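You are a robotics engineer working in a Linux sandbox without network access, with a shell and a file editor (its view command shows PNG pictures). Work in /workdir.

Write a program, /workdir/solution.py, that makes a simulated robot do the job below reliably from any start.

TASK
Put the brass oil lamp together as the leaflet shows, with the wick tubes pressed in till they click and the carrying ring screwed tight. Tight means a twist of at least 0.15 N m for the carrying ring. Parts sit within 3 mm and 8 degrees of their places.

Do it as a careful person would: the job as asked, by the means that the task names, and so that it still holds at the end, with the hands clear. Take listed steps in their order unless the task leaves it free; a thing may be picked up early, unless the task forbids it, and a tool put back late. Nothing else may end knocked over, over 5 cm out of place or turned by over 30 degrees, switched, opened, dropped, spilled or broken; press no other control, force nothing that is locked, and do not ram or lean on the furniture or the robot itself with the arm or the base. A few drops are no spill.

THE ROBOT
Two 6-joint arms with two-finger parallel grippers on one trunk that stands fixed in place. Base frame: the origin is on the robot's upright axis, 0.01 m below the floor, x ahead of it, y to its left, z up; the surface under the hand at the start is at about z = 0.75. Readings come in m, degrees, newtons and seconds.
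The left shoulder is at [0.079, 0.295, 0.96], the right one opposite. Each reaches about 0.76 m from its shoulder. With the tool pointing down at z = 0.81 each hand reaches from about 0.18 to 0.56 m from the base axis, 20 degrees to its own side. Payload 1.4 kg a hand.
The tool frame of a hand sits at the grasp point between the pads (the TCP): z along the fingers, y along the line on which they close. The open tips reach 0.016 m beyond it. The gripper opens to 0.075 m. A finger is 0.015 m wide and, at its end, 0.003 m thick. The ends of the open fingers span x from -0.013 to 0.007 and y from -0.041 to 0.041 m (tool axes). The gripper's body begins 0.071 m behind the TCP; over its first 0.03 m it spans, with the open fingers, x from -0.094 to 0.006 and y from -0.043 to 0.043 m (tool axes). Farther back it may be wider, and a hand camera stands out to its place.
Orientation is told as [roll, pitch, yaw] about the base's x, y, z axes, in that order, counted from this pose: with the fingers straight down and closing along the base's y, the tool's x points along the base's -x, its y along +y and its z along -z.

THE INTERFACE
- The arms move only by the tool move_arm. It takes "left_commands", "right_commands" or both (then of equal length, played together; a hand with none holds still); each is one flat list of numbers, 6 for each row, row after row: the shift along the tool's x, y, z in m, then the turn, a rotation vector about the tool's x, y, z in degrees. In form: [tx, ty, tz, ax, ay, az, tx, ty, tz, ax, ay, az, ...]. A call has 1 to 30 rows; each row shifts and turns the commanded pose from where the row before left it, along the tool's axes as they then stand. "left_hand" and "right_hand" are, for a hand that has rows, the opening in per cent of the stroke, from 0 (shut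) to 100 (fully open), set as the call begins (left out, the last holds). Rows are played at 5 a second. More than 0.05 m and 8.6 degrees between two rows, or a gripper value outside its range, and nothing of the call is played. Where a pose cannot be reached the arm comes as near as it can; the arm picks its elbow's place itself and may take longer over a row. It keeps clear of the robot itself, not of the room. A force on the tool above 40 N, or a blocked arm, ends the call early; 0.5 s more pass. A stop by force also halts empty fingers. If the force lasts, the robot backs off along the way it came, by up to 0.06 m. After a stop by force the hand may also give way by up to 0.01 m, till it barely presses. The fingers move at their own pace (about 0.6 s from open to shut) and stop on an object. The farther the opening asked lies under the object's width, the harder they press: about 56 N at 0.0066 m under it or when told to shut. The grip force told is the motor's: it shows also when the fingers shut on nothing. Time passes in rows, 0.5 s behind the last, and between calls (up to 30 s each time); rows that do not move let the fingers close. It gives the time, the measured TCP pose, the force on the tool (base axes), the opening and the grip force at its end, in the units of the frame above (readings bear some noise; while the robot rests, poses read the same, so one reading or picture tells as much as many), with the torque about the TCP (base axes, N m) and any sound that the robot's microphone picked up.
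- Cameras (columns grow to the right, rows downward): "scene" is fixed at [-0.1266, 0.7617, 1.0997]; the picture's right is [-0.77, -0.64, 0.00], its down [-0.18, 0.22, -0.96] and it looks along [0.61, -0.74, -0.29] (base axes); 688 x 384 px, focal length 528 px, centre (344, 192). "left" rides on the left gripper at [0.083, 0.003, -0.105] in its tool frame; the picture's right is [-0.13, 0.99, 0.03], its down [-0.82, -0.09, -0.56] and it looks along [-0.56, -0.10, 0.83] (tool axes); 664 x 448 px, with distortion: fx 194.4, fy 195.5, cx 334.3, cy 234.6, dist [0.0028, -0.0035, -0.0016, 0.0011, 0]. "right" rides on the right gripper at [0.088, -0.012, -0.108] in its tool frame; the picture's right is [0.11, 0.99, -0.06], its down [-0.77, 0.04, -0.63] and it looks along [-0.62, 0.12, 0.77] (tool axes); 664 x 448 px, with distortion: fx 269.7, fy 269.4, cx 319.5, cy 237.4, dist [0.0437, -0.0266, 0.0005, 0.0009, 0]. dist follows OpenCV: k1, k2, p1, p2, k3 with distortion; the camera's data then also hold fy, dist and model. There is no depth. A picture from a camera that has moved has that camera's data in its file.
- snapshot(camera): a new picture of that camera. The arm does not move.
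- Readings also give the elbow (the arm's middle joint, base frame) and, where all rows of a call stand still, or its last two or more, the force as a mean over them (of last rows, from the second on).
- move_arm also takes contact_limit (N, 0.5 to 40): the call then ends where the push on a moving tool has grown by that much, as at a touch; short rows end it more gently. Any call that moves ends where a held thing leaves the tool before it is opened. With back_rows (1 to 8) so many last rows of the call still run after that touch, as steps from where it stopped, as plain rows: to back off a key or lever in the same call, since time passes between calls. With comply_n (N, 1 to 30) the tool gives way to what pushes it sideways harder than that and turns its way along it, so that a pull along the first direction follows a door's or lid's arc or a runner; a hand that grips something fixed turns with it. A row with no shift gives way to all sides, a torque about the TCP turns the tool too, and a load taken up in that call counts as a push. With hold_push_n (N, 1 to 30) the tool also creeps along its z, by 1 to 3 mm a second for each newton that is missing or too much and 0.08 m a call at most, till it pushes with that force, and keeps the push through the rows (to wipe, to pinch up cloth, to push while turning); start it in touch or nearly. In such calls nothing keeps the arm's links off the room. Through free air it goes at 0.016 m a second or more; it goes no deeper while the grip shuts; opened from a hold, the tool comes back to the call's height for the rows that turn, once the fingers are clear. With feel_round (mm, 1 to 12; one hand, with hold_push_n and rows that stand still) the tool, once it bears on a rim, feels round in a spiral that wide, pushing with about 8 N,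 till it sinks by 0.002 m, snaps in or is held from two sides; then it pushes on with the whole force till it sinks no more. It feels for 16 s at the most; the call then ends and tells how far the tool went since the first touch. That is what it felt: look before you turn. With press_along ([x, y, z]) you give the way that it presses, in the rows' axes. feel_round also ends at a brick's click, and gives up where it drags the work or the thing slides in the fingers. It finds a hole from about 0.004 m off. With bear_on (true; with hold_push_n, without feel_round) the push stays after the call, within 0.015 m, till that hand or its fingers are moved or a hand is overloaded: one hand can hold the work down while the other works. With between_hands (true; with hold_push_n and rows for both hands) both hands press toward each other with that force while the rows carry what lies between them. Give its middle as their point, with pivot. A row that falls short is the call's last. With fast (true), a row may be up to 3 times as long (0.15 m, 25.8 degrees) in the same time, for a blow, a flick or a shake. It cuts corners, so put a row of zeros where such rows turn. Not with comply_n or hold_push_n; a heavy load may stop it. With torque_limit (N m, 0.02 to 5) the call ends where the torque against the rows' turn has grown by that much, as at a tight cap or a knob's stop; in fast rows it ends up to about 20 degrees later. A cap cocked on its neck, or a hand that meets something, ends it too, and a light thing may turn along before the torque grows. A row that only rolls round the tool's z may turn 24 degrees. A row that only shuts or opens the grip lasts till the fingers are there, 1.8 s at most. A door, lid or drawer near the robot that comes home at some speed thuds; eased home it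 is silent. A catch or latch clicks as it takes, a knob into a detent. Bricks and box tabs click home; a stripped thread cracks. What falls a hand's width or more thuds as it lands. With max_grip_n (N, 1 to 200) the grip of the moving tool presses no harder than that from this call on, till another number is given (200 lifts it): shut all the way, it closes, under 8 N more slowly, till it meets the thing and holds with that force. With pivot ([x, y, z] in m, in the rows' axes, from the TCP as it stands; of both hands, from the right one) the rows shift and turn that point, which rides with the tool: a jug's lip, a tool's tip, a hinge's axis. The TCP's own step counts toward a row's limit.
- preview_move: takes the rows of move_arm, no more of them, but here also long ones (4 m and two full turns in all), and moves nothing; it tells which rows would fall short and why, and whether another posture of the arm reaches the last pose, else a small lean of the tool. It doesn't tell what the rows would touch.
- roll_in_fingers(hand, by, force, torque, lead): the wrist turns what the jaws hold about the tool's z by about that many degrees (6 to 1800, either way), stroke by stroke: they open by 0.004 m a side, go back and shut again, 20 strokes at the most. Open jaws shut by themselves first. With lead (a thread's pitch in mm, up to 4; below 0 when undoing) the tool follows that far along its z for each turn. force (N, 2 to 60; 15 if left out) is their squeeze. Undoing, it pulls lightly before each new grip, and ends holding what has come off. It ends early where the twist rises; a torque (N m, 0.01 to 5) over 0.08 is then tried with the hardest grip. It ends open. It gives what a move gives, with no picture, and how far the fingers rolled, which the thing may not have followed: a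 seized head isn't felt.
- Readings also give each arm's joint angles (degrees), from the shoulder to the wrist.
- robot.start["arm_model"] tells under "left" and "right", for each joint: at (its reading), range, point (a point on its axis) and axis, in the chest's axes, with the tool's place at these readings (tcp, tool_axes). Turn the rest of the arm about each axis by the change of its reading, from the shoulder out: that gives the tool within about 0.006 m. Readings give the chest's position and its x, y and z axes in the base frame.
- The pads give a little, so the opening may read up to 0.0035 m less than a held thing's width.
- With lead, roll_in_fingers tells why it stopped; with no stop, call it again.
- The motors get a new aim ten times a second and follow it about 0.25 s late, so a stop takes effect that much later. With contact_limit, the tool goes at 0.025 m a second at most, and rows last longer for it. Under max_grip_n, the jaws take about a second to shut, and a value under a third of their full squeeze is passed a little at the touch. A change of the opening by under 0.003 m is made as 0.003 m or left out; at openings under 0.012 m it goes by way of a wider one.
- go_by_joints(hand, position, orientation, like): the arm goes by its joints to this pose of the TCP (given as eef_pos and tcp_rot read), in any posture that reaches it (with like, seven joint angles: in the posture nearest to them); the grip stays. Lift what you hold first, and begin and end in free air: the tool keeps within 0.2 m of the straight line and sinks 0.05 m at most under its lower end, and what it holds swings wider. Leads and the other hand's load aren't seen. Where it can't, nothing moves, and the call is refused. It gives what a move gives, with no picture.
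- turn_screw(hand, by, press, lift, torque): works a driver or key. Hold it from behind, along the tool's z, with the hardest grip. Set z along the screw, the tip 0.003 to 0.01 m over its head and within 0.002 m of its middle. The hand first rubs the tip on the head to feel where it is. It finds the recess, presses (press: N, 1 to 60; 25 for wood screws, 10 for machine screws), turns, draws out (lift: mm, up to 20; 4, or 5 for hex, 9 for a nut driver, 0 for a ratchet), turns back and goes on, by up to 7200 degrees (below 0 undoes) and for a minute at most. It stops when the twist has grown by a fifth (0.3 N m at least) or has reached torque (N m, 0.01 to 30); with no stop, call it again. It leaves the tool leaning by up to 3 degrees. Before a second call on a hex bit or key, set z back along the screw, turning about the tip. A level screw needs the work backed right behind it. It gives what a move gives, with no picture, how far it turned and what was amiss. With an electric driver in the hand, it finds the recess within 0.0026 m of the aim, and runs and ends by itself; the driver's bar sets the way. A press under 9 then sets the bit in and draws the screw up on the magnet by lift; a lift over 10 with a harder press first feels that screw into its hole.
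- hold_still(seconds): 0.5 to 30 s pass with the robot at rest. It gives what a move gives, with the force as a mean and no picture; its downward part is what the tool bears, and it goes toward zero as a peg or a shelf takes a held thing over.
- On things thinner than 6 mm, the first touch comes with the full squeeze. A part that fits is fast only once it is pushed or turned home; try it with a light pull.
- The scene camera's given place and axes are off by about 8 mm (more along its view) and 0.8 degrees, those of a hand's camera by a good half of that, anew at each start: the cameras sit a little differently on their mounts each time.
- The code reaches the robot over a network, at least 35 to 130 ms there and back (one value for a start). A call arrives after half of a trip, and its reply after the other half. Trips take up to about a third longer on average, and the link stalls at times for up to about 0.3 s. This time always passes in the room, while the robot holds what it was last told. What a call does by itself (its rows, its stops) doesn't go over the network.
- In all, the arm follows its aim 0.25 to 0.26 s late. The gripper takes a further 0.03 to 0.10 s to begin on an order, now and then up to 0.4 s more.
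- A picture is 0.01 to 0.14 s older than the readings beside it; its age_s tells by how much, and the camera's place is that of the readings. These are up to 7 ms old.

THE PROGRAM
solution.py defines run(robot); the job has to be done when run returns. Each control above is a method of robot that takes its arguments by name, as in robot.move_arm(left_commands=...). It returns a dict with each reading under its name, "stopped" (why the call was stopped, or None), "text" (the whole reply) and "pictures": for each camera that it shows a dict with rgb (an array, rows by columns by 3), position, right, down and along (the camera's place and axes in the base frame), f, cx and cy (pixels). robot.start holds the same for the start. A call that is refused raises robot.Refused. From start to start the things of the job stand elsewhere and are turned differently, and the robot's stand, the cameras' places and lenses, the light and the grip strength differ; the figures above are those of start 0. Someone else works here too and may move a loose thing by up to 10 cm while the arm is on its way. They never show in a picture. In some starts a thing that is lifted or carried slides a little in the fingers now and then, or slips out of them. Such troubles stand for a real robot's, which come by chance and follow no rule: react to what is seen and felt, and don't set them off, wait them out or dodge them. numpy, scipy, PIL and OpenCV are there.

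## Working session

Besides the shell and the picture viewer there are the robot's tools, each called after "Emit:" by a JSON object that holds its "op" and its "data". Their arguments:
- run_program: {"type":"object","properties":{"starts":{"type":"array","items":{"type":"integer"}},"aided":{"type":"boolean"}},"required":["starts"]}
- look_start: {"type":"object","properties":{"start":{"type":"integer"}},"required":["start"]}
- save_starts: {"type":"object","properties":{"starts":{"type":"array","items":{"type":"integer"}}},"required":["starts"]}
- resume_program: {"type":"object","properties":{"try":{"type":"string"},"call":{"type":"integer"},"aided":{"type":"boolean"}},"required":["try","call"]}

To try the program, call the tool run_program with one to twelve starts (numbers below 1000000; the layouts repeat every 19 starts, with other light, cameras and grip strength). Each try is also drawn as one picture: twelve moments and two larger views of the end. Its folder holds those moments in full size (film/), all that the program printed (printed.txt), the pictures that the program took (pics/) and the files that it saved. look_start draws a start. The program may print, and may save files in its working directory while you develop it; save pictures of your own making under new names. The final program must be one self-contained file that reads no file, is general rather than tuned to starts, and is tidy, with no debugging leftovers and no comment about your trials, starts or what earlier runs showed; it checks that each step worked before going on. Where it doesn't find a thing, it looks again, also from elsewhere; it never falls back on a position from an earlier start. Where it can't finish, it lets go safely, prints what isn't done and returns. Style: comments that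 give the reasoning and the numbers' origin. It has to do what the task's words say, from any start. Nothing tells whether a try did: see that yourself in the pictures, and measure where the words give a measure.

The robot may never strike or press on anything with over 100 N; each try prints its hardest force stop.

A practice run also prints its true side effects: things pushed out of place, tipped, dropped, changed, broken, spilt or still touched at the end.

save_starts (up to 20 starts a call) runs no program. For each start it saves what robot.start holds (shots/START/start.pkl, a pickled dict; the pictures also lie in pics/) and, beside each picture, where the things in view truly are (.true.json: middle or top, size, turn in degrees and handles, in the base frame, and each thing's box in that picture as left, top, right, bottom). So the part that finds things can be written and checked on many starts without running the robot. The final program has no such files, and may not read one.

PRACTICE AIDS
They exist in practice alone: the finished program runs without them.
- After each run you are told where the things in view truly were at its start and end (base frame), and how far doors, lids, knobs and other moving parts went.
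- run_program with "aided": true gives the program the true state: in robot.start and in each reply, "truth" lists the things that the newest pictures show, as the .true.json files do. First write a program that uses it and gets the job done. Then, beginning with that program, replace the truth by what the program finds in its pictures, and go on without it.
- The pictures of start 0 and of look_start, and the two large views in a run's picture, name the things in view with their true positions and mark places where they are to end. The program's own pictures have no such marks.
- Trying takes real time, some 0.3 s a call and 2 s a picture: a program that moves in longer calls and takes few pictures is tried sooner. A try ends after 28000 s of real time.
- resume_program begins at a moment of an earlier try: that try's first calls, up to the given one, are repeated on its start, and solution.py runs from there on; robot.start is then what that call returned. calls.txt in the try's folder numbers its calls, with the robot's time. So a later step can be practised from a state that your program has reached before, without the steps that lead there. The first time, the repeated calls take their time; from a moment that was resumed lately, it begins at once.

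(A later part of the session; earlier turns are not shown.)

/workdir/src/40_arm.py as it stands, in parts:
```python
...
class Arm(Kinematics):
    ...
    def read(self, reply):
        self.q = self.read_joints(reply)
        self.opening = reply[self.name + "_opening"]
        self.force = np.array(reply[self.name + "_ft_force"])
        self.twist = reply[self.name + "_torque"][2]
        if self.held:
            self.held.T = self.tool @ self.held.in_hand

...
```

```bash
cd /workdir && cat src/70_*.py src/72_*.py
```

```text
# ---------------------------------------------------------------- handling

class Handling(Stock):
    """Takes parts up and sets them down."""

    def plan(self, thing, site):
        grips = []
        for arm in [site.arm] if site.arm else self.arms:
            if norm(thing.middle[:2] - arm.root[:2]) < 0.74 + thing.shape.radius:
                here, there = self.space(arm, alone=True), self.space(arm, [thing], alone=True)
                here.floor = min(thing.lowest, self.table.z + 0.003)
                grips.append(best_grip(thing, site, here, there))
        grip = min(filter(None, grips), key=lambda grip: grip.cost, default=None)
        log('plan', thing.kind, thing.middle.round(3), grip and (grip.arm.name, round(float(grip.cost), 2), grip.hold.spot, round(deg(np.arctan2(-grip.tool[2, 0], -grip.tool[2, 2]))), site.goals[grip.goal][:3, 3].round(3)))
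        return grip

    def within_reach(self, thing, extra):
        """Whether a hand could well take a part if these other things stood on the table too."""
        hold = HOLDS[thing.kind][0]
        for arm in self.arms:
            space = self.space(arm, alone=True, extra=extra)
            space.floor = min(thing.lowest, self.table.z + 0.003)
            if picking(space, thing, hold, *grips_on(thing, hold)).min(initial=np.inf) < 7:
                return True
        return False

    def reach(self, arm, tool, opening=None):
        self.travel(arm, arm.joints_for(tool), opening)

    def in_dish(self, thing):
        return thing.kind == "cap" and thing.lowest > self.table.z + 0.001 and any(
            part.kind == "dish" and norm((part.middle - thing.middle)[:2]) < 0.05 for part in self.parts)

    def refit(self, thing, views):
        """Corrects a loose part's pose. If the last view does not bear it out, it is sought anew."""
        if self.in_dish(thing):
            return
        before, lying = thing.middle, abs(thing.T[2, 2]) < 0.9
        play = freedom(0.003, 0.002, 0.05 if lying else 0.005, 0.08 * (lying or thing.kind in FOLD))
        outlines = fit(views, [([thing], play)], self.parts)[0][0]
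        log('refit', thing.kind, ((thing.middle - before) / MM).round(1), np.round([likeness([o]) for o in outlines], 2))
        show(views, [thing])
        if likeness(outlines) < 0.25 or len(outlines[-1].support) > 15 and likeness(outlines[-1:]) < 0.15:
            self.lose(thing)
            raise Failed(f"the {thing.kind} is no longer where it was")

    def examine(self, thing):
        views = self.close_ups(thing.middle, 0.155 + 1.3 * min(thing.shape.radius, 0.07), 2, thing)
        self.refit(thing, views)
        return views

    def arrive(self, arm, tool, depth):
        """Brings the open fingers round something, to within a millimetre or two."""
        for bearable in (2.2, 2.6, 3, 4):
            arm.glide(tool)
            arm.trim(Z * depth, apply(tool, Z * depth), 1.3 * MM, 1.3 * MM, 4)
            miss = apply(arm.tool, Z * depth) - apply(tool, Z * depth)
            log('  arrived', (miss / MM).round(1))
            if norm(miss) < bearable * MM:
                return
            arm.glide(tool @ pose(-0.025 * Z))
        raise Failed("the fingers do not get to their place")

    def take(self, thing, grip, views):
        arm, hold = grip.arm, grip.hold
        self.park(self.rig.other(arm))
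        self.reach(arm, thing.T @ grip.tool @ pose(-0.04 * Z), opening_for(hold))
        view = self.look(arm)
        if self.part("foot") in self.doubted:
            raise Failed("the foot is not where it was")
        self.refit(thing, views + [view])
        self.arrive(arm, thing.T @ grip.tool, hold.depth * MM)
        arm.close(hold.squeeze)
        log('  closed', arm.opening, (step_between(thing.T @ grip.tool, arm.tool) / MM).round(1))
        if abs(arm.opening / MM - hold.width * thing.scale) > 4:
            raise Failed(f"the fingers missed the {thing.kind}")
        thing.in_hand, thing.home, arm.held = squeezed(thing, hold, inv(thing.T) @ arm.tool), thing.T, thing
        if thing.kind != "foot":
            self.lift(arm, 0.04)

    def lift(self, arm, height):
        """Goes up; at the end of its reach the arm has to draw in as well."""
        inward = -heading(azimuth(arm.tool[:3, 3] - arm.root))
        goals = [shifted(arm.tool, height * (Z + share * inward)) for share in (0, 0.3, 0.8)]
        goal = next((goal for goal in goals if arm.line(goal) is not None), goals[0])
        arm.glide(goal)
        if arm.held:
            arm.weigh(goal)

    def release(self, arm, back=0.04):
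        arm.held = None
        arm.follow([arm.q], 1, opening=arm.opening + LET_GO)
        arm.glide(arm.tool @ pose(-back * Z), rest=0)

    def room(self, without):
        """For each cell of the table, how far it is from anything that stands there, or from the edge."""
        free = (self.table.heights == 0) & (self.table.margin > 0)
        for part in self.parts:
            if part not in without:
                free[self.table.cell(part.surface)] = False
        return ndimage.distance_transform_edt(free) * self.table.CELL

    def handy(self, thing, site=None):
        """Poses on free table from which an arm can well take a part on to its site: at a middling
        distance, and turned to the arm as it will be there; or else lying with its top away from it."""
        rests = rad([rest for rest in RESTS[thing.kind] if rest or thing.kind != "shield"])
        T = spin(X, rests * np.sign(thing.T[2, 1] + 0.1)) @ pose(-thing.shape.middle)
        if thing.kind not in FOLD:
            T = T @ spin(Z, np.sign(thing.T[2, 1] + 0.1) * np.pi / 2 - azimuth(thing.T[2]))
        T[:, 2, 3] += self.table.z - apply(T, thing.shape.corners)[..., 2].min(1)
        spots = grid(np.arange(0.25, 0.6, 0.025), np.arange(-0.55, 0.56, 0.025), [0], compass(24))
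        goals = (pose(spots[:, :3]) @ spin(Z, spots[:, 3]) @ T[:, None]).reshape(-1, 4, 4)
        outline = apply(goals, picked(thinned(thing.shape.surface, 0.012), 40))
        lane = cKDTree(self.lane[:, :2]).query(self.table.spots)[0].reshape(self.table.heights.shape)
        room = np.minimum(self.room([thing]), lane - 0.09)[self.table.cell(outline)].min(1)
        goals, room = goals[room > 0.015], room[room > 0.015]
        spots, lying, costs = apply(goals, thing.shape.middle), goals[:, 2, 2] < 0.9, []
        for arm in self.arms:
            line, askew = (spots - arm.root)[:, :2], 0
            if site and thing.kind in FOLD:
                goal = site.goals[np.argmin(site.costs)]
                wanted = azimuth(goal[:3, 0]) - azimuth(goal[:3, 3] - arm.root)
                askew = wrap(azimuth(goals[:, :3, 0]) - azimuth(line) - wanted, 2 * np.pi / FOLD[thing.kind])
            askew = np.where(lying, wrap(azimuth(goals[:, :3, 2]) - azimuth(line)), askew)
            costs.append(((norm(line, axis=1) - np.where(lying, 0.33, 0.42)) / 0.07) ** 2 + (askew / 0.8) ** 2)
        crowded = (np.maximum(0, 0.05 - room) / 0.02) ** 2 + (np.maximum(0, 0.33 - spots[:, 0]) / 0.05) ** 2
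        way = norm(spots - thing.middle, axis=1)
        return Site(goals, np.min(costs, 0) + crowded + way / 0.25 + 2 * (way < 0.04) + 5 * (T[0, 2, 2] - goals[:, 2, 2]), 0)

    def set_down(self, arm, goal):
        thing = arm.held
        above = shifted(goal, 0.02 * Z) @ inv(thing.in_hand)
        self.reach(arm, above)
        arm.weigh(above)
        arm.glide(shifted(above, -0.0215 * Z), 0.006)
        thing.T = shifted(goal, (thing.middle - apply(goal, thing.shape.middle)) * (1, 1, 0))
        self.release(arm)

    def slide(self, arm, goal):
        """The foot weighs more than a hand may bear, so it stays on the table. Friction leaves it
        short of the hand's aim; the second stroke aims as much beyond the goal."""
        foot = arm.held
        tool = goal @ inv(foot.in_hand)
        arm.glide(tool, 0.006)
        log('  slid', (step_between(goal, foot.T) / MM).round(), arm.force)
        arm.glide(shifted(tool, (tool - arm.tool)[:3, 3] * (1, 1, 0)), 0.006)
        log('  slid', (step_between(goal, foot.T) / MM).round(), arm.force)
        foot.T = shifted(goal, (arm.tool - tool)[:3, 3] * (1, 1, 0))
        self.release(arm)

    def move(self, thing, site, views):
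        """Puts a part elsewhere on the table."""
        grip = self.plan(thing, site)
        if not grip:
            raise Failed(f"there is no way to get hold of the {thing.kind}")
        self.take(thing, grip, views)
        (self.slide if thing.kind == "foot" else self.set_down)(grip.arm, site.goals[grip.goal])

    def fetch(self, kind, site):
        """Takes up a part of this kind with a grip that suits the site, if need be after laying it
        better. Returns the arm that holds it."""
        things = [part for part in self.loose() if part.kind == kind]
        if not things:
            raise Failed(f"no {kind} is to be found")
        grips = [self.plan(thing, site) for thing in things] if len(things) > 1 else [None]
        thing = things[np.argmin([grip.cost if grip else np.inf for grip in grips])]
        for bearable in (7, 12, np.inf, np.inf):
            views = self.examine(thing)
            grip = self.plan(thing, site)
            if grip and grip.cost < bearable:
                self.take(thing, grip, views)
                return grip.arm
            self.move(thing, self.handy(thing, site), views)
        raise Failed(f"there is no way to bring the {kind} to its place")
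# ---------------------------------------------------------------- mounting

STACK = {"foot": 27.2, "baluster": 45, "dish": 19.5, "ball": 21.5, "font": 37.1, "lid": 21.5, "arm": 17.8}
# How deep (mm) a tube's plug goes into its spout, a cap over the wick, and a shield's tang into the arm.
PLUG, COLLAR_TOP, WICK, TANG, HUB_BOTTOM = 9.5, 19.4, 12.8, 13, 24.3
# The ring's thread: its pitch and the length that takes hold (m). The twist to end with (N m, beyond
# that of free turning) is the task's 0.15 and four times the noise of the reading.
PITCH, THREAD, TIGHT = 0.00125, 0.0095, 0.25
CLICKS = {"snap", "click"}


class Mounting(Handling):
    """Brings held parts to their seats on the lamp, and makes them fast."""

    def mounted(self, *kinds):
        return [part for part in self.lamp if part.kind in kinds]

    def site(self, kind):
        """Where the next part of this kind goes on the lamp as it now stands."""
        mm = MM * self.scale
        if kind == "tube":
            seats, rise = self.part("font").T @ spin(Z, compass(4)) @ pose((SPOUT * mm, 0, (SPOUT_TOP - PLUG) * mm)), PLUG
        elif kind == "cap":
            seats, rise = np.array([tube.T for tube in self.mounted("tube")]) @ pose(Z * COLLAR_TOP * mm), WICK
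        elif kind == "shield":
            seats = self.part("arm").T @ spin(Z, compass(2)) @ pose((ARM_END * mm, 0, (ARM_END_TOP - TANG) * mm))
            seats, rise = seats @ spin(Z, np.pi / 2), TANG
        else:
            return self.on_rod(kind)
        seats = np.array([T for T in seats if all(norm((T - part.T)[:3, 3]) > 0.02 for part in self.mounted(kind))])
        goals = (seats[:, None] @ spin(Z, compass(FOLD.get(kind, 24)))).reshape(-1, 4, 4)
        # Far seats come first, while nothing stands in the near ones.
        return Site(goals, (goals[:, 0, 3].max() - goals[:, 0, 3]) / 0.04, rise * mm)

    def on_rod(self, kind):
        mm, foot = MM * self.scale, self.part("foot")
        seat, mouth = sum(STACK.get(part.kind, 0) for part in self.lamp), HUB_BOTTOM * (kind == "arm")
        across = azimuth(foot.T[:3, 3] - self.main.root) + np.pi / 2
        turns, costs = compass(24), 0
        if kind == "font":
            turns = across + np.pi / 4 + compass(4)
        elif kind == "arm":
            turns = azimuth(self.part("font").T[:3, 0]) + np.pi / 4
            turns = across + wrap(turns - across, np.pi / 2) + compass(2)
        elif kind == "ring":   # so that the first stroke, made before letting go, is a long one
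            turns = across - rad(35) + compass(2)
        goals = foot.T @ pose(Z * (seat - mouth) * mm) @ spin(Z, turns - azimuth(foot.T[:3, 0]))
        return Site(goals, costs, (ROD_TOP - seat) * mm, mouth * mm, (ROD_TOP - seat + mouth) * mm,
                    self.main if kind == "ring" else None)

    def watch(self, arm, point):
        """Brings the other hand's camera to where it will see a point once this hand has come down to it."""
        hiders = [(part.body, part.T) for part in self.lamp if part.body.depth(apply(inv(part.T), point)) < -3 * MM]
        for drop in (0, 0.016):
            tool = shifted(arm.tool, -drop * Z)
            hiders += hand_solids(tool, arm.opening) + [(CAMERA, tool)]
        hiders.append((arm.held.body, shifted(arm.held.T, -0.008 * Z)))
        if not self.face(self.rig.other(arm), point, 0.19, [self.look(arm)], hiders, 100):
            raise Failed("no place to watch from")

    def lamp_freedom(self, focus):
        """The lamp may seem shifted a little, and what is on the rod may have turned about it."""
        play = freedom(0.0015, 0.001)
        play[:6, 5] = 0.02 * np.r_[np.cross(Z, focus - self.lamp[0].T[:3, 3]), Z]
        return play

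    def measure(self, arm, start, focus):
        """Fits the held part and the lamp in both hands' pictures."""
        thing = arm.held
        views = [self.look(a) for a in (arm, self.rig.other(arm))]
        before = thing.T, self.lamp[0].T
        dump((views, arm, self.lamp, self.parts, focus, start), 'm_%s' % thing.kind)
        turn = start / max(0.025, thing.shape.radius)
        # It can slide and turn between the pads, and a round hub can roll.
        play = np.zeros((7, 7))
        play[:6, :6] = np.kron(np.eye(2), arm.tool[:3, :3]) * (start, 0.5 * MM, start, 0.015, turn, 0.015)
        play[3:6, 6] = thing.T[:3, 2] * turn * (thing.kind in ("font", "arm"))
        found = fit(views, [([thing], play), (self.lamp, self.lamp_freedom(focus))], self.parts, max(0.002, 1.5 * start), focus)
        thing.in_hand = inv(arm.tool) @ thing.T
        log('measure', (step_between(before[0], thing.T) / MM).round(1), 'lamp', (step_between(before[1], self.lamp[0].T) / MM).round(1)[[0, 1, 2, 5]],
            np.round([likeness([o]) for o in found[0][0]], 2), np.round([distinctness(f[0]) for f in found], 2))
        show([o.view for o in found[0][0]], [thing] + self.lamp, centre=focus, half=.033)
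        if self.lamp[0] in self.doubted or distinctness(found[1][0]) < 0.2:
            raise Failed("the lamp is not where it was")

    def insert(self, arm):
        """Brings the held part into its seat, or as far down the rod as the hand can go with it."""
        thing, site = arm.held, self.site(arm.held.kind)
        rise, mouth = site.rise, site.mouth
        costs = placing(self.space(arm, [thing], alone=True), site, arm.opening, thing.in_hand)
        if np.isinf(costs.min()):
            raise Failed(f"the {thing.kind} cannot be put in as it is held")

        def at(height):
            return self.site(thing.kind).goals[np.argmin(costs)] @ pose(Z * height)

        self.park(self.rig.other(arm))
        above = at(rise + 0.02) @ inv(thing.in_hand)
        self.reach(arm, above)
        arm.weigh(above)
        log('mass', thing.mass)
        entry = apply(at(rise), Z * mouth)
        self.watch(arm, entry)
        self.measure(arm, 0.002, entry + 0.01 * Z)
        for attempt in range(5):
            arm.glide(at(rise + 0.004) @ inv(thing.in_hand), 0.005)
            self.measure(arm, 0.001, entry)
            # The last bit is left to the shoulder alone, so that no other joint slips.
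            point = apply(thing.in_hand, Z * mouth)
            way = arm.jacobian(arm.q, point)[:3, 1]
            ok = arm.trim(point, apply(at(rise), Z * mouth) + 0.003 * way / way[2], 0.4 * MM, tries=6)
            log('trimmed', ok, (step_between(at(rise), thing.T) / MM).round(1))
            arm.follow(arm.q + np.outer(np.linspace(0, 0.012, 6)[1:] / -way[2], np.eye(6)[1]))
            log('entered', (step_between(at(rise), thing.T) / MM).round(1), arm.force)
            self.measure(arm, 0.001, entry)
            if thing.T[2, 3] < at(rise)[2, 3] - 0.0022:
                break
            log('missed', (step_between(at(rise), thing.T) / MM).round(1), arm.force)
        else:
            raise Failed(f"the {thing.kind} does not go in")
        drop = THREAD - 0.002 if thing.kind == "ring" else max(0, site.rod - headroom(thing.in_hand))
        for height in np.linspace(rise - 0.009, drop, 2 + int(rise / 0.04))[1:]:
            arm.glide(at(height) @ inv(thing.in_hand), 0.008)
            log('lowered', round(height, 4), (step_between(at(height), thing.T) / MM).round(1), arm.force, arm.opening)
            if thing.T[2, 3] > at(height)[2, 3] + 0.015:
                raise Failed(f"the {thing.kind} has jammed")
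        thing.T, arm.held = at(THREAD * self.scale * (thing.kind == "ring")), None
        self.lamp.append(thing)

    def press(self, tube):
        """Presses a tube home from above, the fingertips on its collar to both sides of the stem."""
        tips = np.array([0.0015, 0, 0.0165])
        toward, lean = grid(compass(24), rad(np.arange(0, 31, 5))).T
        tools = hand_pose(tube.at(0, 0, COLLAR_TOP), toward, lean) @ pose(-tips)
        costs = []
        for arm in self.arms:
            # The soft wrist should bear as little of the push as can be.
            levers = arm.jacobian(np.nan_to_num(arm.inverse(tools)), tips)[:, 2, 3:]
            costs.append(comfort(self.space(arm, [tube], alone=True), tools, (norm(levers, axis=1) / 0.03) ** 2,
                                 0.02, shifted(tools, 0.03 * Z), tools @ pose(-0.03 * Z), 40))
        k, n = np.unravel_index(np.argmin(costs), np.shape(costs))
        arm, tool = self.arms[k], tools[n]
        log('press', arm.name, np.min(costs), deg(lean[n]), deg(arm.joints_for(tool)).round())
        self.park(self.rig.other(arm))
        self.reach(arm, shifted(tool, 0.03 * Z), 0.02)
        self.arrive(arm, shifted(tool, 0.003 * Z), tips[2])
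        arm.close(10, 0.0075)
        log('  opening', arm.opening)
        arm.glide(shifted(tool, -0.002 * Z), 0.003)
        log('  bearing', (step_between(tool, arm.tool) / MM).round(1), arm.force)
        for force in (12, 20, 28, 34):
            arm.push(tips, -force * Z)
            log('  pushed', force, (step_between(tool, arm.tool) / MM).round(1), arm.force, arm.opening)
            if self.rig.heard & CLICKS:
                return self.release(arm, 0.03)
        raise Failed("the tube does not click")

    def screw(self, ring):
        """Turns the ring down by half turns, with a new grip for each. The seat is soft (0.006 N m
        a degree), so once the twist rises, small steps bring it to just what is wanted."""
        arm, hold, seat = self.main, HOLDS["ring"][0], self.lamp[0].at(0, 0, sum(STACK.values()))
        line = azimuth(seat - arm.root)

        def hand(turn, height):
            place = seat + (height + hold.spot[2] * MM * self.scale) * Z
            return hand_pose(place, line + turn, rad(hold.lean)) @ pose(MM * (X * hold.aside - Z * hold.depth))

        def swivel(tool, angle, **options):
            turns = np.linspace(0, angle, int(abs(angle) / rad(8)) + 2)[1:]
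            return arm.follow(arm.joints_for(turned(tool, np.outer(turns, Z), seat)), 2, **options)

        self.park(self.rig.other(arm))
        height, idle, twists, step = ring.T[2, 3] - seat[2], [], [], np.pi
        if arm.opening > 0.012:
            tool = hand(wrap(azimuth(ring.T[:3, 0]) - line, np.pi), height)
            self.reach(arm, tool @ pose(-0.04 * Z), opening_for(hold))
            self.arrive(arm, tool, 0)
            arm.close(hold.squeeze)
        for _ in range(150):
            turn = wrap(azimuth(-arm.tool[:3, 0]) - line)
            ring.T = pose(seat + height * Z) @ spin(Z, line + turn)
            if len(twists) > 1 and min(twists[-2:]) > TIGHT:
                return
            if turn < -rad(86):
                height = max(0, height - PITCH / 2)
                arm.follow([arm.q], 1, opening=0.05)
                swivel(hand(turn, height), rad(178))
                arm.close(hold.squeeze)
                log('  regrip', arm.opening, (step_between(hand(turn + np.pi, height), arm.tool) / MM).round(1))
                if abs(arm.opening / MM - hold.width) > 3:
                    raise Failed("the fingers missed the ring")
                continue
            # Aiming 2 mm too low presses it on lightly, so that the thread takes.
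            tool = hand(turn, height - 0.002) if idle else shifted(arm.tool, -0.002 * Z)
            if swivel(tool, -min(step, turn + np.pi / 2), torque_limit=0.2 if step == np.pi else 3 * TIGHT):
                step = rad(6)
            elif step == np.pi:
                idle.append(arm.twist)
            else:
                twists.append(arm.twist - np.median(idle or [0]))
            log('  stroke', round(deg(turn)), round(height / MM, 1), arm.twist, arm.force)
        raise Failed("the ring does not get tight")
```

```bash
cd /workdir && cat src/75_*.py dev/full.py dev/harness.py dev/mod.py dev/rect.py dev/ed.py rs lg sh
```

```text
# --------------------------------------------------------------------- job

STEPS = ["foot", "baluster", "dish", "ball", "font"] + ["tube"] * 4 + ["cap"] * 4 + ["lid", "arm", "ring"] + ["shield"] * 2


class Job(Mounting):
    """Goes through the leaflet's steps, checks each, and mends what goes wrong."""

    unfastened = None   # a tube or the ring that is in its place but not yet fast

    def left(self):
        return list((Counter(STEPS) - Counter(part.kind for part in self.lamp)).elements())

    def choose_spot(self):
        """The lamp is built where one hand can stand over it to turn the ring, and the other
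        still reaches it well. The lane leads from the foot's place to there."""
        foot = self.part("foot")
        self.main = main = self.arms[int(self.part("ring").middle[1] < 0)]
        spots = grid(np.arange(0.34, 0.5, 0.01), np.arange(-0.3, 0.301, 0.01), [foot.T[2, 3]])
        lanes = np.linspace(foot.T[:3, 3], spots, 12)
        room = self.room(self.parts)[self.table.cell(lanes)]
        tools = hand_pose(spots + Z * 0.25 * self.scale, azimuth(spots - main.root) + rad([[-90], [0], [90]]), rad(20))
        q = main.joints_for(tools, 3)
        costs = np.where(main.leeway(q) > 0.04, 0.5 * strain(main, q), 99 * norm(spots - main.root, axis=1)).max(0)
        costs += ((norm((spots - self.rig.other(main).root)[:, :2], axis=1) - 0.46) / 0.08) ** 2
        costs += (np.maximum(0, 0.13 - room[-1]) / 0.04) ** 2 + (np.maximum(0, 0.39 - spots[:, 0]) / 0.04) ** 2
        costs += np.maximum(0, 0.078 - room[3:]).sum(0) / 0.0002
        costs += 0.7 * sum(self.gap(part, lanes).min(0) < 0.085 for part in self.parts if part is not foot)
        self.lane = lanes[:, np.argmin(costs)]
        log('spot', self.lane[-1], costs.min(), [float(norm((self.lane[-1] - a.root)[:2]).round(3)) for a in self.arms])

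    @staticmethod
    def gap(part, places):
        return cKDTree(part.surface[:, :2]).query(places[..., :2])[0]

    def make_room(self):
        """Moves the parts that lie in the dish, in the lane, or where the lamp will bar the way to them."""
        spot = self.lane[-1]
        font = pose(spot + 0.113 * Z) @ spin(Z, azimuth(spot - self.main.root) + np.pi / 4)
        lamp = [Thing("foot", pose(spot), self.scale), Thing("font", font, self.scale)]
        for thing in self.loose():
            if thing.kind != "foot" and (self.in_dish(thing) or self.gap(thing, self.lane[1:]).min() < 0.085
                                         or not self.within_reach(thing, lamp)):
                views = self.examine(thing)
                self.move(thing, self.handy(thing), views)

    def set_foot(self):
        self.choose_spot()
        self.make_room()
        foot = self.part("foot")
        if norm(self.lane[-1] - self.lane[0]) > 0.015:
            views = self.examine(foot)
            self.move(foot, Site(pose(self.lane[-1]) @ spin(Z, compass(24)), 0, 0), views)
        views = self.close_ups(foot.middle, 0.27, 4, foot, 70)
        outlines = fit(views, [([foot], freedom(0.004, 0.002, 0.005, 0, 0.01))], self.parts, 0.006)[0][0]
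        log('foot', foot.T[:3, 3], foot.T[:3, 2], foot.scale, self.scale, likeness(outlines))
        if foot in self.doubted or norm(foot.T[:3, 3] - self.lane[-1]) > 0.025:
            raise Failed("the foot is not on its spot")
        self.lamp.append(foot)
        self.lane[:] = foot.T[:3, 3]

    def mount(self, kind):
        arm = self.fetch(kind, self.site(kind))
        thing = arm.held
        self.rig.heard.clear()
        for tries_left in (2, 1, 0):
            try:
                self.insert(arm)
                break
            except Failed as trouble:
                log('RETRY', trouble)
                self.back_off(arm)
                if not (arm.held and tries_left):
                    raise
                self.inspect()
        if kind in ("tube", "ring"):
            self.unfastened = thing
        if kind != "ring":
            self.release(arm)
            self.confirm(thing)

    def fasten(self, part):
        if part.kind == "tube":
            self.press(part)
        else:
            self.screw(part)
            self.release(self.main)
        self.unfastened = None

    def seated(self, views, part):
        """Whether views show a part of the lamp in its seat."""
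        solids = [(other.body, other.T) for other in self.parts]
        twin = copy.copy(part)
        found = fit(views, [([twin], freedom(0.001, 0.001, 0.01, 0.01))], [p for p in self.parts if p is not part], 0.002)
        log('   seated', part.kind, np.round([brassiness(view, part.core) for view in views], 2), np.round([distinctness([o]) for o in found[0][0]], 2),
            round(distinctness(found[0][0]), 2), round(likeness(found[0][0]), 2), (step_between(part.T, twin.T) / MM).round(1)[[0, 1, 2, 5]])
        return True

    def confirm(self, thing):
        views = [self.look(arm) for arm in self.arms]
        dump((views, self.lamp, self.parts), 'cf_%s' % thing.kind)
        if not self.seated(views, thing):
            self.inspect()

    def inspect(self):
        """Measures the lamp from all sides. A part that is not in its seat counts as lost."""
        foot = self.lamp[0]
        self.doubted = [part for part in self.doubted if part is not foot]
        views = self.close_ups(foot.at(0, 0, 130), 0.27, 4, foot, 70)
        if foot in self.doubted:
            raise Failed("the lamp is not where it was")
        fit(views, [(self.lamp, freedom(0.004, 0.001, 0.002))], self.parts, 0.006)
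        self.lane[:] = foot.T[:3, 3]
        for group in filter(None, (self.mounted("font", "tube", "cap"), self.mounted("arm", "shield"))):
            turns = turned(np.eye(4), np.outer(rad(np.arange(-44, 45, 2)), Z), foot.middle)
            points = apply(turns, np.vstack([part.core for part in group]))
            turn = turns[np.argmax(sum(brassiness(view, points) for view in views))]
            for part in group:
                part.T = turn @ part.T
            fit(views, [(group, freedom(yaw=0.05))], self.parts, 0.004)
            log('   yaw', group[0].kind, deg(azimuth(turn[:3, 0])).round(), deg(azimuth(group[0].T[:3, 0])).round(1))
        dump((views, self.lamp, self.parts), 'in_%02d' % len(self.lamp))
        for part in self.lamp[1:]:
            self.seated(views, part)

    def back_off(self, arm):
        """Takes a hand out of the work, with its part if it still has it."""
        thing = arm.held
        with contextlib.suppress(Failed):
            if thing:
                arm.close(HOLDS[thing.kind][0].squeeze)
        if thing and arm.opening < 0.8 * MM:
            arm.held = None
            self.lose(thing)
        with contextlib.suppress(Failed):
            if arm.held and thing.kind != "foot":
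                top = self.part("foot").at(0, 0, ROD_TOP)
                threaded = norm((thing.middle - top)[:2]) < 0.02
                self.lift(arm, 0.025 + threaded * max(0, top[2] - thing.lowest))
            elif norm(arm.q - PARK) > 0.1 and arm.opening < STROKE - 0.002:
                self.release(arm)

    def withdraw(self):
        """Empties and parks both hands. A held part goes back to where it was taken."""
        for arm in sorted(self.arms, key=lambda arm: -arm.opening):
            self.back_off(arm)
            if arm.held:
                self.set_down(arm, arm.held.home)
            self.park(arm)

    def catch_up(self):
        """Looks into what the pictures have put in doubt, and for what is missing."""
        while self.doubted:
            part = self.doubted[0]
            self.doubted = [other for other in self.doubted if other is not part]
            if part in self.lamp:
                self.inspect()
            elif part in self.parts:
                self.examine(part)
        self.hunt()

    def advance(self):
        """Does the next thing that is to be done. Tells whether there was one."""
        if self.unfastened:
            self.fasten(self.unfastened)
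            return True
        self.catch_up()
        if not self.lamp:
            self.set_foot()
        elif self.left():
            kind = self.left()[0]
            if kind in ("dish", "font"):
                self.make_room()
            if kind in ("lid", "ring"):   # the last chances to get at what is under them
                self.inspect()
            self.mount(self.left()[0])
        else:
            self.inspect()
            return bool(self.left())
        checkpoint(self, '%02d' % len(self.lamp))
        return True

    def assemble(self):
        setbacks, troubled = Counter(), False
        while True:
            try:
                if troubled:
                    self.withdraw()
                    self.doubted += self.lamp[:1]
                    troubled = False
                    self.catch_up()
                if not self.advance():
                    return
            except Failed as trouble:
                print(f"setback: {trouble}")
                log('SETBACK', trouble)
                troubled = True
                setbacks[len(self.lamp)] += 1
                checkpoint(self, 'setback%d' % setbacks.total())
                if setbacks[len(self.lamp)] > 6:
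                    raise


def run(robot):
    job = Job(Rig(robot))
    try:
        job.take_stock(job.survey())
        checkpoint(job, 'stock')
        job.assemble()
        print("the lamp is put together")
    except Failed as trouble:
        steps = [f"fastening the {job.unfastened.kind}"] if job.unfastened else []
        print(f"given up, since {trouble}; not done: {', '.join(steps + job.left())}")
    with contextlib.suppress(Failed):
        job.withdraw()
import sys; sys.path.insert(0,'/workdir/dev')
from rect import *
@guarded
def run(robot):
    gate(); sol.run(begin(robot)); log('END',J[0].left())
import mod; from sol import *; import sys, sol, pickle, time, traceback, os
import resource,ctypes
trim=ctypes.CDLL(None).malloc_trim
class Proxy:
    def __init__(s,robot,n=0): s._r=robot; s.n=n; s.start=robot.start; s.Refused=robot.Refused; s.last=robot.start; s.truth=robot.start.get('truth'); s.f=open('replies.pkl','ab')
    def __getattr__(s,name):
        f=getattr(s._r,name)
        def g(**k):
            r=f(**k); s.n+=1
            if 'left_eef_pos' in r: s.last=r
            if r.get('truth'): s.truth=r['truth']
            pickle.dump((s.n,name,k,{a:b for a,b in r.items() if a!='pictures'}),s.f); s.f.flush()
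            odd={a:b for a,b in r.items() if not a.startswith(('left_','right_','chest','time_s','text','pictures','truth','arm_model','taken','left joints allow','right joints allow')) and b is not None}
            if odd: log('   ',name,odd)
            return r
        return g
P=[None]
def log(*a):
    p=P[0]
    with open('log.txt','a') as f: print('%d %.0fs'%(p.n,p.last['time_s']) if p else '',*a,file=f)
sol.log=log
def begin(robot):
    P[0]=Proxy(robot); return P[0]
class Pick(pickle.Pickler):
    def persistent_id(s,o): return 'robot' if isinstance(o,Proxy) else None
class Unpick(pickle.Unpickler):
    def persistent_load(s,i): return P[0]
def dump(o,name):
    with open(name,'wb') as f: Pick(f).dump(o)
def _view(d):
    v=View.__new__(View); v.__dict__.update(d); return v
def _set(v,d): v.__dict__.update(d)
class Light(Pick):
    def reducer_override(s,o):
        if isinstance(o,Landmarks): return type(None),()
        if isinstance(o,View): return _view,({k:x for k,x in o.__dict__.items() if k not in('colour','bare','descriptors','bearings','blur')},)
        return NotImplemented
def light(o,name):
    with open('d_%04d_%s.pkl'%(P[0].n if P[0] else 0,name),'wb') as f: Light(f).dump(o)
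sol.dump=light
def lload(name):
    o=load(name); views=o[0] if isinstance(o,tuple) else o
    for v in views:
        if hasattr(v.arm,'table_colour'): v.classify()
    return o
def load(name): return Unpick(open(name,'rb')).load()
sol.checkpoint=checkpoint
def resume(robot,path):
    begin(robot); n,o=load('/workdir/runs/'+path); P[0].n=n; return o
def replies(p):
    R=[];f=open(p,'rb')
    try:
        while 1: R.append(pickle.load(f))
    except EOFError: return R
import glob
def cal(s):
    return load(sorted(glob.glob(f'/workdir/runs/*_start{s}/ck_cal.pkl'))[-1])[1]
STARTS=(0,2,3,5,10,11,14,15,16,17,18)
def stock(s):
    return load(sorted(glob.glob(f'/workdir/runs/*_start{s}/ck_stock.pkl'))[-1])[1]
def job(robot,path):
    j=resume(robot,path); j.__class__=Job; j.rig.robot=P[0]; J[0]=j; return j
J=[None]
def guarded(f):
    def run(robot):
        try: f(robot)
        except Exception as e:
            log('CRASH',repr(e),[f'{os.path.basename(x.filename)}:{x.lineno}' for x in traceback.extract_tb(e.__traceback__)])
            if J[0]: checkpoint(J[0],'crash')
    return run
import fcntl
G=[]
def gate(n=4):
    """at most n programs in the memory-hungry stage; leaves at checkpoint 'stock'"""
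    import select
    while not G:
        for k in range(n):
            f=open(f'/workdir/tmp/gate{k}','w')
            try: fcntl.flock(f,fcntl.LOCK_EX|fcntl.LOCK_NB); G.append(f); break
            except OSError: f.close()
        else: select.select([],[],[],2)
"""Loads src/*.py into one module, as the built solution would be."""
import glob, sys, types, os
os.environ.setdefault('OPENBLAS_NUM_THREADS','1')
m=types.ModuleType('sol'); sys.modules['sol']=m
for f in sorted(glob.glob('/workdir/src/*.py')): exec(compile(open(f).read(),f,'exec'),m.__dict__)
m.np.set_printoptions(precision=4,suppress=True,linewidth=170); m.cv2.setNumThreads(1)
from harness import *; from sheet import sheet
def rect(v,O,U,W,ur,wr,res=0.2,step=10,gamma=1.,lines=True,polys=()):
    """picture v on the plane O+u*U+w*W (mm ranges), w upward"""
    u=np.arange(ur[0],ur[1],res); w=np.arange(wr[1],wr[0],-res)
    P=O+u[None,:,None]*U*MM+w[:,None,None]*W*MM
    px=v.project(P).astype(np.float32)
    im=cv2.remap(v.rgb[...,::-1],px[...,0],px[...,1],cv2.INTER_CUBIC)
    im=np.uint8(255*(im/255.)**gamma); o=im.copy()
    for k in range(int(np.ceil(ur[0]/step))*step,int(ur[1])+1,step):
        x=int(round((k-ur[0])/res)); cv2.line(o,(x,0),(x,len(w) if lines else 8),(255,255,0) if k else (0,0,255),1)
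    for k in range(int(np.ceil(wr[0]/step))*step,int(wr[1])+1,step):
        y=int(round((wr[1]-k)/res)); cv2.line(o,(0,y),(len(u) if lines else 8,y),(255,255,0) if k else (0,0,255),1)
    im=cv2.addWeighted(im,.65,o,.35,0)
    for k in range(int(np.ceil(ur[0]/step))*step,int(ur[1])+1,step): cv2.putText(im,str(k),(int((k-ur[0])/res)+1,10),0,.33,(255,0,255),1)
    for k in range(int(np.ceil(wr[0]/step))*step,int(wr[1])+1,step): cv2.putText(im,str(k),(0,int((wr[1]-k)/res)-1),0,.33,(255,0,255),1)
    for p in polys:
        p=np.array(p,float); cv2.polylines(im,[np.int32(np.c_[(p[:,0]-ur[0])/res,(wr[1]-p[:,1])/res]*16)],False,(255,0,255),1,cv2.LINE_AA,4)
    return im
def side(v,p,ur,wr,res,**k):
    d=p-v.place; return rect(v,p,unit(np.cross(d,Z)),Z,ur,wr,res,**k)
def overlay(v,things,size=470,pad=1.25,gamma=.7,centre=None,half=None):
    c=v.project(things[0].middle if centre is None else centre); px=v.project(apply(things[0].T,things[0].shape.corners))
    if centre is None: c=(px.min(0)+px.max(0))/2
    h=half*v.focal[0]/norm(v.place-centre) if half else max(12,min(330,np.ptp(px,axis=0).max()/2*pad)); k=size/2/h
    M=np.array([[-k,0,size/2+k*c[0]],[0,-k,size/2+k*c[1]]])
    im=cv2.warpAffine(v.rgb[...,::-1],M,(size,size),flags=cv2.INTER_CUBIC); im=np.uint8(255*(im/255.)**gamma)
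    for t in things:
        o=Outline(v,t,[(x.body,x.T) for x in things],1,centre)
        for p,out in zip(o.pixels@M[:,:2].T+M[:,2],o.outer): cv2.circle(im,tuple(np.int32(p*16)),10,(255,0,255) if out else (255,255,0),-1,cv2.LINE_AA,4)
    return im
def draw(v,things,k=1.4,mask=False):
    im=cv2.resize(v.rgb[...,::-1] if not mask else np.dstack([v.colour[...,0]//2,v.bare//3,v.colour[...,3]]),None,fx=k,fy=k,interpolation=cv2.INTER_CUBIC)
    for t in things:
        for p in Outline(v,t,[(x.shape,x.T) for x in things],1).pixels: cv2.circle(im,tuple(np.int32(((p+.5)*k-.5)*16)),8,(255,255,0),-1,cv2.LINE_AA,4)
    return im[::-1,::-1]
def show(views,things,size=300,**k):
    pad=max(1.3,.028/things[0].shape.radius)
    sheet([overlay(v,things,size,pad,**k) for v in views],len(views),'show_%04d_%s.png'%(P[0].n if P[0] else 0,things[0].kind))
sol.show=show
def crop(v,p,half,size,mask=False):
    c=v.project(p); h=half*v.focal[0]/norm(v.place-p); k=size/2/h
    M=np.array([[-k,0,size/2+k*c[0]],[0,-k,size/2+k*c[1]]])
    im=np.dstack([0*v.bare,v.bare//2,v.colour[...,3]]) if mask else np.uint8(255*(v.rgb[...,::-1]/255)**.7)
    return cv2.warpAffine(im,M,(size,size),flags=cv2.INTER_CUBIC)
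def sub(path,a,b,n=1):
    path=find(path); s=open(path).read(); assert a in s,(path,a); open(path,'w').write(s.replace(a,b) if n==0 else s.replace(a,b,n))
def find(p):
    import glob
    return glob.glob(f'/workdir/src/{p}_*.py')[0] if isinstance(p,int) else p
def between(path,a,b,new):
    path=find(path); s=open(path).read(); i=s.index(a); j=s.index(b,i+1) if b else len(s); open(path,'w').write(s[:i]+new+s[j:])
#!/bin/bash
# summary of the last run (or run $1)
n=${1:-$(basename $(ls -d /workdir/runs/*/ | tail -1) | cut -c1-3)}
for x in /workdir/runs/${n}_*; do echo "== $x $(grep -c missed $x/log.txt) misses"; grep -E "SETBACK|RETRY|CRASH|END|trace|doubted|hunt|thud|crack|leant|slid|yaw arm" $x/log.txt | cut -c1-${2:-200} | head -${3:-24}; done
#!/bin/bash
d=$(ls -d /workdir/runs/*/ | tail -1); n=$(basename $d | grep -vE "guesses|densest" | cut -c1-3)
for x in /workdir/runs/${n}_*; do echo "== $x"; tail -n ${1:-60} $x/log.txt | grep -vE "guesses|densest" | cut -c1-${2:-260}; done
#!/usr/bin/env python
"""sh [run] [from] [to] [scale]: sheet of show_*.png"""
import sys,glob,cv2,os; sys.path.insert(0,'/workdir/dev'); from sheet import sheet
a=sys.argv[1:]+[None]*4
d=sorted(glob.glob('/workdir/runs/*'+(a[0] or '').strip('.')+'*'))[-1]; ims=[];L=[]
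for f in sorted(glob.glob(d+'/show_*.png')):
    n=int(os.path.basename(f)[5:9])
    if int(a[1] or 0)<=n<=int(a[2] or 1e6):
        im=cv2.imread(f); h=len(im)
        for k in range(im.shape[1]//h): ims.append(im[:,k*h:k*h+h]); L.append(n)
k=float(a[3] or 1); sheet(ims,min(len(ims),int(5/k)),'/workdir/tmp/s.png',k,L); print(d,len(ims))
```

```bash
cd /workdir && cat > dev/build.py <<'E'
"""Concatenates src/*.py into one file without the development calls."""
import ast, glob, sys, re
def strip(text):
    lines=text.split('\n'); drop=set()
    for n in ast.walk(ast.parse(text)):
        if isinstance(n,ast.Expr) and isinstance(n.value,ast.Call) and isinstance(n.value.func,ast.Name) and n.value.func.id in('log','show','dump','checkpoint'):
            drop|=set(range(n.lineno-1,n.end_lineno))
    return '\n'.join(l for k,l in enumerate(lines) if k not in drop and not l.endswith('#dev'))
text='\n\n\n'.join(strip(open(f).read()).strip('\n') for f in sorted(glob.glob('/workdir/src/*.py')))+'\n'
text=text.replace('"""\n\n\nimport','"""\nimport')
tree=ast.parse(text)
for f in ast.walk(tree):
    if isinstance(f,ast.FunctionDef):
        st={n.id for n in ast.walk(f) if isinstance(n,ast.Name) and isinstance(n.ctx,ast.Store)}|{a.arg for a in f.args.args}
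        ld={n.id for n in ast.walk(f) if isinstance(n,ast.Name) and isinstance(n.ctx,ast.Load)}
        un=st-ld-{'_','self'}
        if un: print('unused in',f.name,un)
        if len(re.findall(r'\b'+f.name+r'\b',text))==1 and f.name not in('run','__init__'): print('unused function',f.name)
for n in set(re.findall(r'\b[A-Z][A-Z_]{2,}\b',text)):
    if len(re.findall(r'\b'+n+r'\b',text))==1 and not re.search(r'cv2\.'+n,text): print('unused constant',n)
for k,l in enumerate(text.split('\n')):
    if len(l)>128: print('long',k+1,len(l))
out=sys.argv[1] if len(sys.argv)>1 else '/workdir/tmp/built.py'
open(out,'w').write(text); print(out,text.count('\n'),'lines')
E
python dev/build.py; for s in 9 12 15; do echo == $s; grep -vE "guesses|densest" runs/038_start$s/log.txt | grep -B12 -A14 -m1 -E "SETBACK" | cut -c1-220; done
```

```text
unused in refit {'before'}
unused in measure {'before'}
unused in insert {'ok', 'attempt'}
unused in set_foot {'outlines'}
unused in seated {'solids', 'found'}
unused constant TCP
long 1628 129
long 1734 132
/workdir/tmp/built.py 2461 lines
== 9
274 476s lowered 0.0958 [ 0.8  0.6  1.  -0.5 -2.  -2.1] [ 0.1  1.  -0.2] 0.0252
275 478s lowered 0.0639 [ 1.8  1.1  1.4 -2.5  0.2  1.3] [ 0.5 -0.1  1.2] 0.0252
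276 480s lowered 0.0319 [ 0.6 -0.4  2.1 -3.2 -1.6 -0.9] [ 0.9  0.7 -0.6] 0.0252
277 482s lowered 0.0 [ 1.3  0.3  1.8 -3.2  0.4 -0.7] [-0.4 -0.1  0.9] 0.0252
281 485s    seated baluster [0.73 0.54] [0.66 0.63] 0.68 0.47 [ 0.2  0.3 -1.1 -0.2]
281 485s checkpoint 02 rss 463 117 cpu 49 22:20
289 509s refit dish [-0.2  0.7  1.7] [0.79 0.53]
289 509s plan dish [0.478 0.424 0.76 ] ('left', 0.64, (0, 0, 15), 48, array([ 0.378, -0.058,  0.82 ]))
292 513s refit dish [ 0.3  0.1 -0.4] [0.78 0.53 0.26]
295 518s   arrived [ 0.4 -0.1  0.2]
297 520s   closed 0.0207 [  0.6  -0.2   0.2   8.7 -12.8   7.8]
298 522s     move_arm {'stopped': 'stopped in row 5 (left hand): the held thing left the tool; the commanded pose is now the measured one', 'stopped in row 5 (left hand)': 'the held thing left the tool; the commanded pos
298 522s SETBACK the left arm was stopped: stopped in row 5 (left hand): the held thing left the tool; the commanded pose is now the measured one
298 522s checkpoint setback1 rss 463 125 cpu 59 22:21
316 546s    seated baluster [0.99 1.   0.84 0.99] [0.43 0.29 0.53 0.52] 0.5 0.21 [-0.1 -0.1 -0.5  0.1]
316 546s hunt ['dish'] [0.4865 0.4236]
333 573s found dish [0.48  0.427 0.767] 0.56 z 8.0
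339 589s refit dish [-1.1 -0.6 -0.1] [0.67 0.52]
339 589s plan dish [0.479 0.427 0.767] None
339 589s SETBACK there is no way to get hold of the dish
339 589s checkpoint setback2 rss 463 122 cpu 71 22:22
353 611s    seated baluster [0.99 0.99 0.89 0.99] [0.44 0.31 0.55 0.48] 0.5 0.2 [-0.  -0.3 -0.4  0. ]
361 632s refit dish [ 0.1 -1.7  0.1] [0.51 0.54]
361 632s plan dish [0.479 0.425 0.767] None
361 632s SETBACK there is no way to get hold of the dish
361 632s checkpoint setback3 rss 463 122 cpu 81 22:22
375 655s    seated baluster [0.98 0.98 0.87 0.99] [0.44 0.36 0.48 0.49] 0.49 0.19 [-0.1 -0.2 -0.5  0. ]
== 12
473 739s lowered 0.0692 [-0.3  0.3  0.2 -4.7  1.9 -1.1] [0.2 0.7 0.6] 0.0272
474 741s lowered 0.0346 [-0.7  0.9 -0.7 -3.1  0.4  0.2] [-1.2  1.3  1.3] 0.0272
475 743s lowered 0.0 [-0.7  1.4  1.3 -3.1  1.5  1.1] [-1.   0.2  0.1] 0.0272
479 746s    seated ball [0.99 0.94] [0.48 0.5 ] 0.53 0.29 [0.1 0.6 0.2 0.1]
479 746s checkpoint 04 rss 475 117 cpu 77 22:21
487 767s refit font [-1.3  1.  -0.4] [0.52 0.42]
487 767s plan font [ 0.451 -0.424  0.762] ('right', 0.01, (0, 0, 22), 36, array([ 0.4  , -0.171,  0.857]))
490 773s refit font [ 0.4 -0.4  0.2] [0.52 0.42 0.51]
493 778s   arrived [-0.4 -0.7  0.9]
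495 780s   closed 0.0559 [-0.8 -1.6  0.8  2.1 -8.8  2.8]
498 787s     move_arm {'stopped': 'stopped in row 13 (right hand): the held thing left the tool; the commanded pose is now the measured one', 'heard': 'thud', 'stopped in row 13 (right hand)': 'the held thing left the to
498 787s RETRY the right arm was stopped: stopped in row 13 (right hand): the held thing left the tool; the commanded pose is now the measured one
503 792s SETBACK the right arm was stopped: stopped in row 13 (right hand): the held thing left the tool; the commanded pose is now the measured one
503 792s checkpoint setback1 rss 475 123 cpu 84 22:22
519 814s    seated baluster [0.99 0.97 1.   1.  ] [0.31 0.   0.   0.38] 0.43 0.11 [ 0.2 -0.1  0.1  0. ]
519 814s    seated dish [0.98 0.95 1.   0.99] [0.68 0.65 0.56 0.58] 0.65 0.4 [ 0.8  0.  -0.6  0. ]
519 814s    seated ball [1.   0.81 1.   0.99] [0.63 0.69 0.28 0.38] 0.57 0.16 [ 0.1  0.2 -0.1 -0. ]
519 814s hunt ['font'] [ 0.4237 -0.1623]
534 843s hunt ['font'] [ 0.3  -0.24]
549 866s hunt ['font'] [ 0.55 -0.24]
564 889s hunt ['font'] [0.3 0. ]
581 916s hunt ['font'] [0.55 0.  ]
596 940s hunt ['font'] [ 0.3  -0.48]
613 969s hunt ['font'] [ 0.55 -0.48]
628 996s hunt ['font'] [0.3  0.24]
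645 1023s hunt ['font'] [0.55 0.24]
660 1045s hunt ['font'] [0.3  0.48]
== 15
147 257s found tube [0.525 0.23  0.754] 0.56 z -1.7
156 271s found cap [0.466 0.359 0.759] 0.54 z -2.7
156 271s level [-0.1769 -0.2282] [-1.5 -2.2  1.2 -0.1 -0.1 -0.  -0.1  0.  -0.2  0.5  0.5  0.   0.4 -0.7 -0.1]
156 271s checkpoint stock rss 469 115 cpu 27 22:13
156 271s spot [ 0.38   -0.1     0.7482] 1.3415070172101746 [0.512, 0.377]
164 288s refit baluster [-0.1 -0.1 -0.5] [0.63 0.57]
164 288s plan baluster [ 0.342 -0.093  0.768] ('left', 0.89, (0, 0, 43), 56, array([0.4  , 0.05 , 0.746]))
169 301s refit baluster [ 0.2  0.1 -0. ] [0.61 0.56 0.47]
173 306s   arrived [-0.7  0.5  0.3]
175 309s   closed 0.0255 [ -0.    0.6   0.3  -6.3 -10.9   7.2]
190 340s refit ball [ 1.1  0.4 -0.9] [0.46 0.39]
190 340s plan ball [ 0.761 -0.151  0.756] None
190 340s SETBACK there is no way to get hold of the ball
190 340s checkpoint setback1 rss 469 123 cpu 36 22:14
192 346s spot [ 0.38   -0.1     0.7482] 0.6415070172101748 [0.512, 0.377]
199 366s refit ball [0.1 0.3 0.1] [0.46 0.48]
199 366s plan ball [ 0.761 -0.151  0.756] None
199 366s SETBACK there is no way to get hold of the ball
199 366s checkpoint setback2 rss 469 123 cpu 43 22:14
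201 372s spot [ 0.38   -0.1     0.7482] 0.6415070172101748 [0.512, 0.377]
208 392s refit ball [ 0.5 -0.3 -0.5] [0.49 0.43]
208 392s plan ball [ 0.761 -0.151  0.756] None
208 392s SETBACK there is no way to get hold of the ball
208 392s checkpoint setback3 rss 469 123 cpu 50 22:14
210 398s spot [ 0.38   -0.1     0.7482] 0.6415070172101748 [0.512, 0.377]
217 417s refit ball [-0.1  0.1 -0.2] [0.49 0.44]
217 417s plan ball [ 0.761 -0.151  0.755] None
```

```bash
cd /workdir && ls runs/038_start9 | grep -v -E "^(show|d_)" | head -30; grep -h "left the tool" runs/0[23]*/log.txt | grep -E "move_arm|go_by" | cut -c1-200; grep -l "left the tool" runs/0[23]*/log.txt
```

```text
calls.txt
ck_01.pkl
ck_02.pkl
ck_cal.pkl
ck_setback1.pkl
ck_setback2.pkl
ck_setback3.pkl
ck_setback4.pkl
ck_setback5.pkl
ck_setback6.pkl
ck_setback7.pkl
ck_stock.pkl
film
film.png
log.txt
pics
printed.txt
replies.pkl
solution.py
161 261s     move_arm {'stopped': 'stopped in row 13 (left hand): the held thing left the tool; the commanded pose is now the measured one', 'heard': 'thud', 'stopped in row 13 (left hand)': 'the held
1029 1871s     move_arm {'stopped': 'stopped in row 3 (right hand): the held thing left the tool; the commanded pose is now the measured one', 'stopped in row 3 (right hand)': 'the held thing left the
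410 695s     move_arm {'stopped': 'stopped in row 7 (right hand): the held thing left the tool; the commanded pose is now the measured one', 'stopped in row 7 (right hand)': 'the held thing left the t
798 1309s     move_arm {'stopped': 'stopped in row 6 (right hand): the held thing left the tool; the commanded pose is now the measured one', 'stopped in row 6 (right hand)': 'the held thing left the 
304 533s     move_arm {'stopped': 'stopped in row 4 (left hand): the held thing left the tool; the commanded pose is now the measured one', 'heard': 'thud, thud', 'stopped in row 4 (left hand)': 'the 
387 655s     move_arm {'stopped': 'stopped in row 6 (left hand): the held thing left the tool; the commanded pose is now the measured one', 'stopped in row 6 (left hand)': 'the held thing left the too
447 746s     move_arm {'stopped': 'stopped in row 5 (left hand): the held thing left the tool; the commanded pose is now the measured one', 'stopped in row 5 (left hand)': 'the held thing left the too
543 880s     move_arm {'stopped': 'stopped in row 3 (left hand): the held thing left the tool; the commanded pose is now the measured one', 'stopped in row 3 (left hand)': 'the held thing left the too
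645 1035s     move_arm {'stopped': 'stopped in row 7 (left hand): the held thing left the tool; the commanded pose is now the measured one', 'heard': 'thud', 'stopped in row 7 (left hand)': 'the held 
498 787s     move_arm {'stopped': 'stopped in row 13 (right hand): the held thing left the tool; the commanded pose is now the measured one', 'heard': 'thud', 'stopped in row 13 (right hand)': 'the he
298 522s     move_arm {'stopped': 'stopped in row 5 (left hand): the held thing left the tool; the commanded pose is now the measured one', 'stopped in row 5 (left hand)': 'the held thing left the too
runs/021_start14/log.txt
runs/035_start14/log.txt
runs/036_start10/log.txt
runs/036_start5/log.txt
runs/037_start2/log.txt
runs/037_start5/log.txt
runs/038_start12/log.txt
runs/038_start9/log.txt
```

```bash
cd /workdir && tail -30 runs/038_start9/printed.txt | cut -c1-250; ./sh 038_start9 289 365 1; cat dev/t_slip2.py | head -40
```

```text
setback: the left arm was stopped: stopped in row 5 (left hand): the held thing left the tool; the commanded pose is now the measured one
setback: there is no way to get hold of the dish
setback: there is no way to get hold of the dish
setback: there is no way to get hold of the dish
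setback: there is no way to get hold of the dish
setback: there is no way to get hold of the dish
setback: there is no way to get hold of the dish
given up, since there is no way to get hold of the dish; not done: dish, ball, font, tube, tube, tube, tube, cap, cap, cap, cap, lid, arm, ring, shield, shield
/workdir/runs/038_start9 9
from harness import *
def dumpr(s,a,b,h):
    R=replies(f'/workdir/runs/036_start{s}/replies.pkl')
    print('==',s)
    for n,name,k,r in R:
        if a<=n<=b and 'left_opening' in r:
            print(n,name,{x:(y if not x.endswith('commands') else len(y)//6) for x,y in k.items() if x not in('position','orientation')},r['time_s'],r[h+'_opening'],r[h+'_gripper_force'],r[h+'_eef_pos'],r[h+'_tcp_rot'],r.get('heard'),(r.get('stopped')or'')[:40])
dumpr(5,283,305,'left'); dumpr(10,402,411,'right'); dumpr(10,794,801,'right')
R=replies(f'/workdir/runs/036_start5/replies.pkl'); t=[r for n,_,_,r in R if n==349][0]['text']; print(t[t.index('left hand out'):][:400])
R=replies(f'/workdir/runs/036_start5/replies.pkl')
import pickle
st=pickle.load(open('/workdir/shots/5/start.pkl','rb')); print(st['arm_model']['left']['range'])
```

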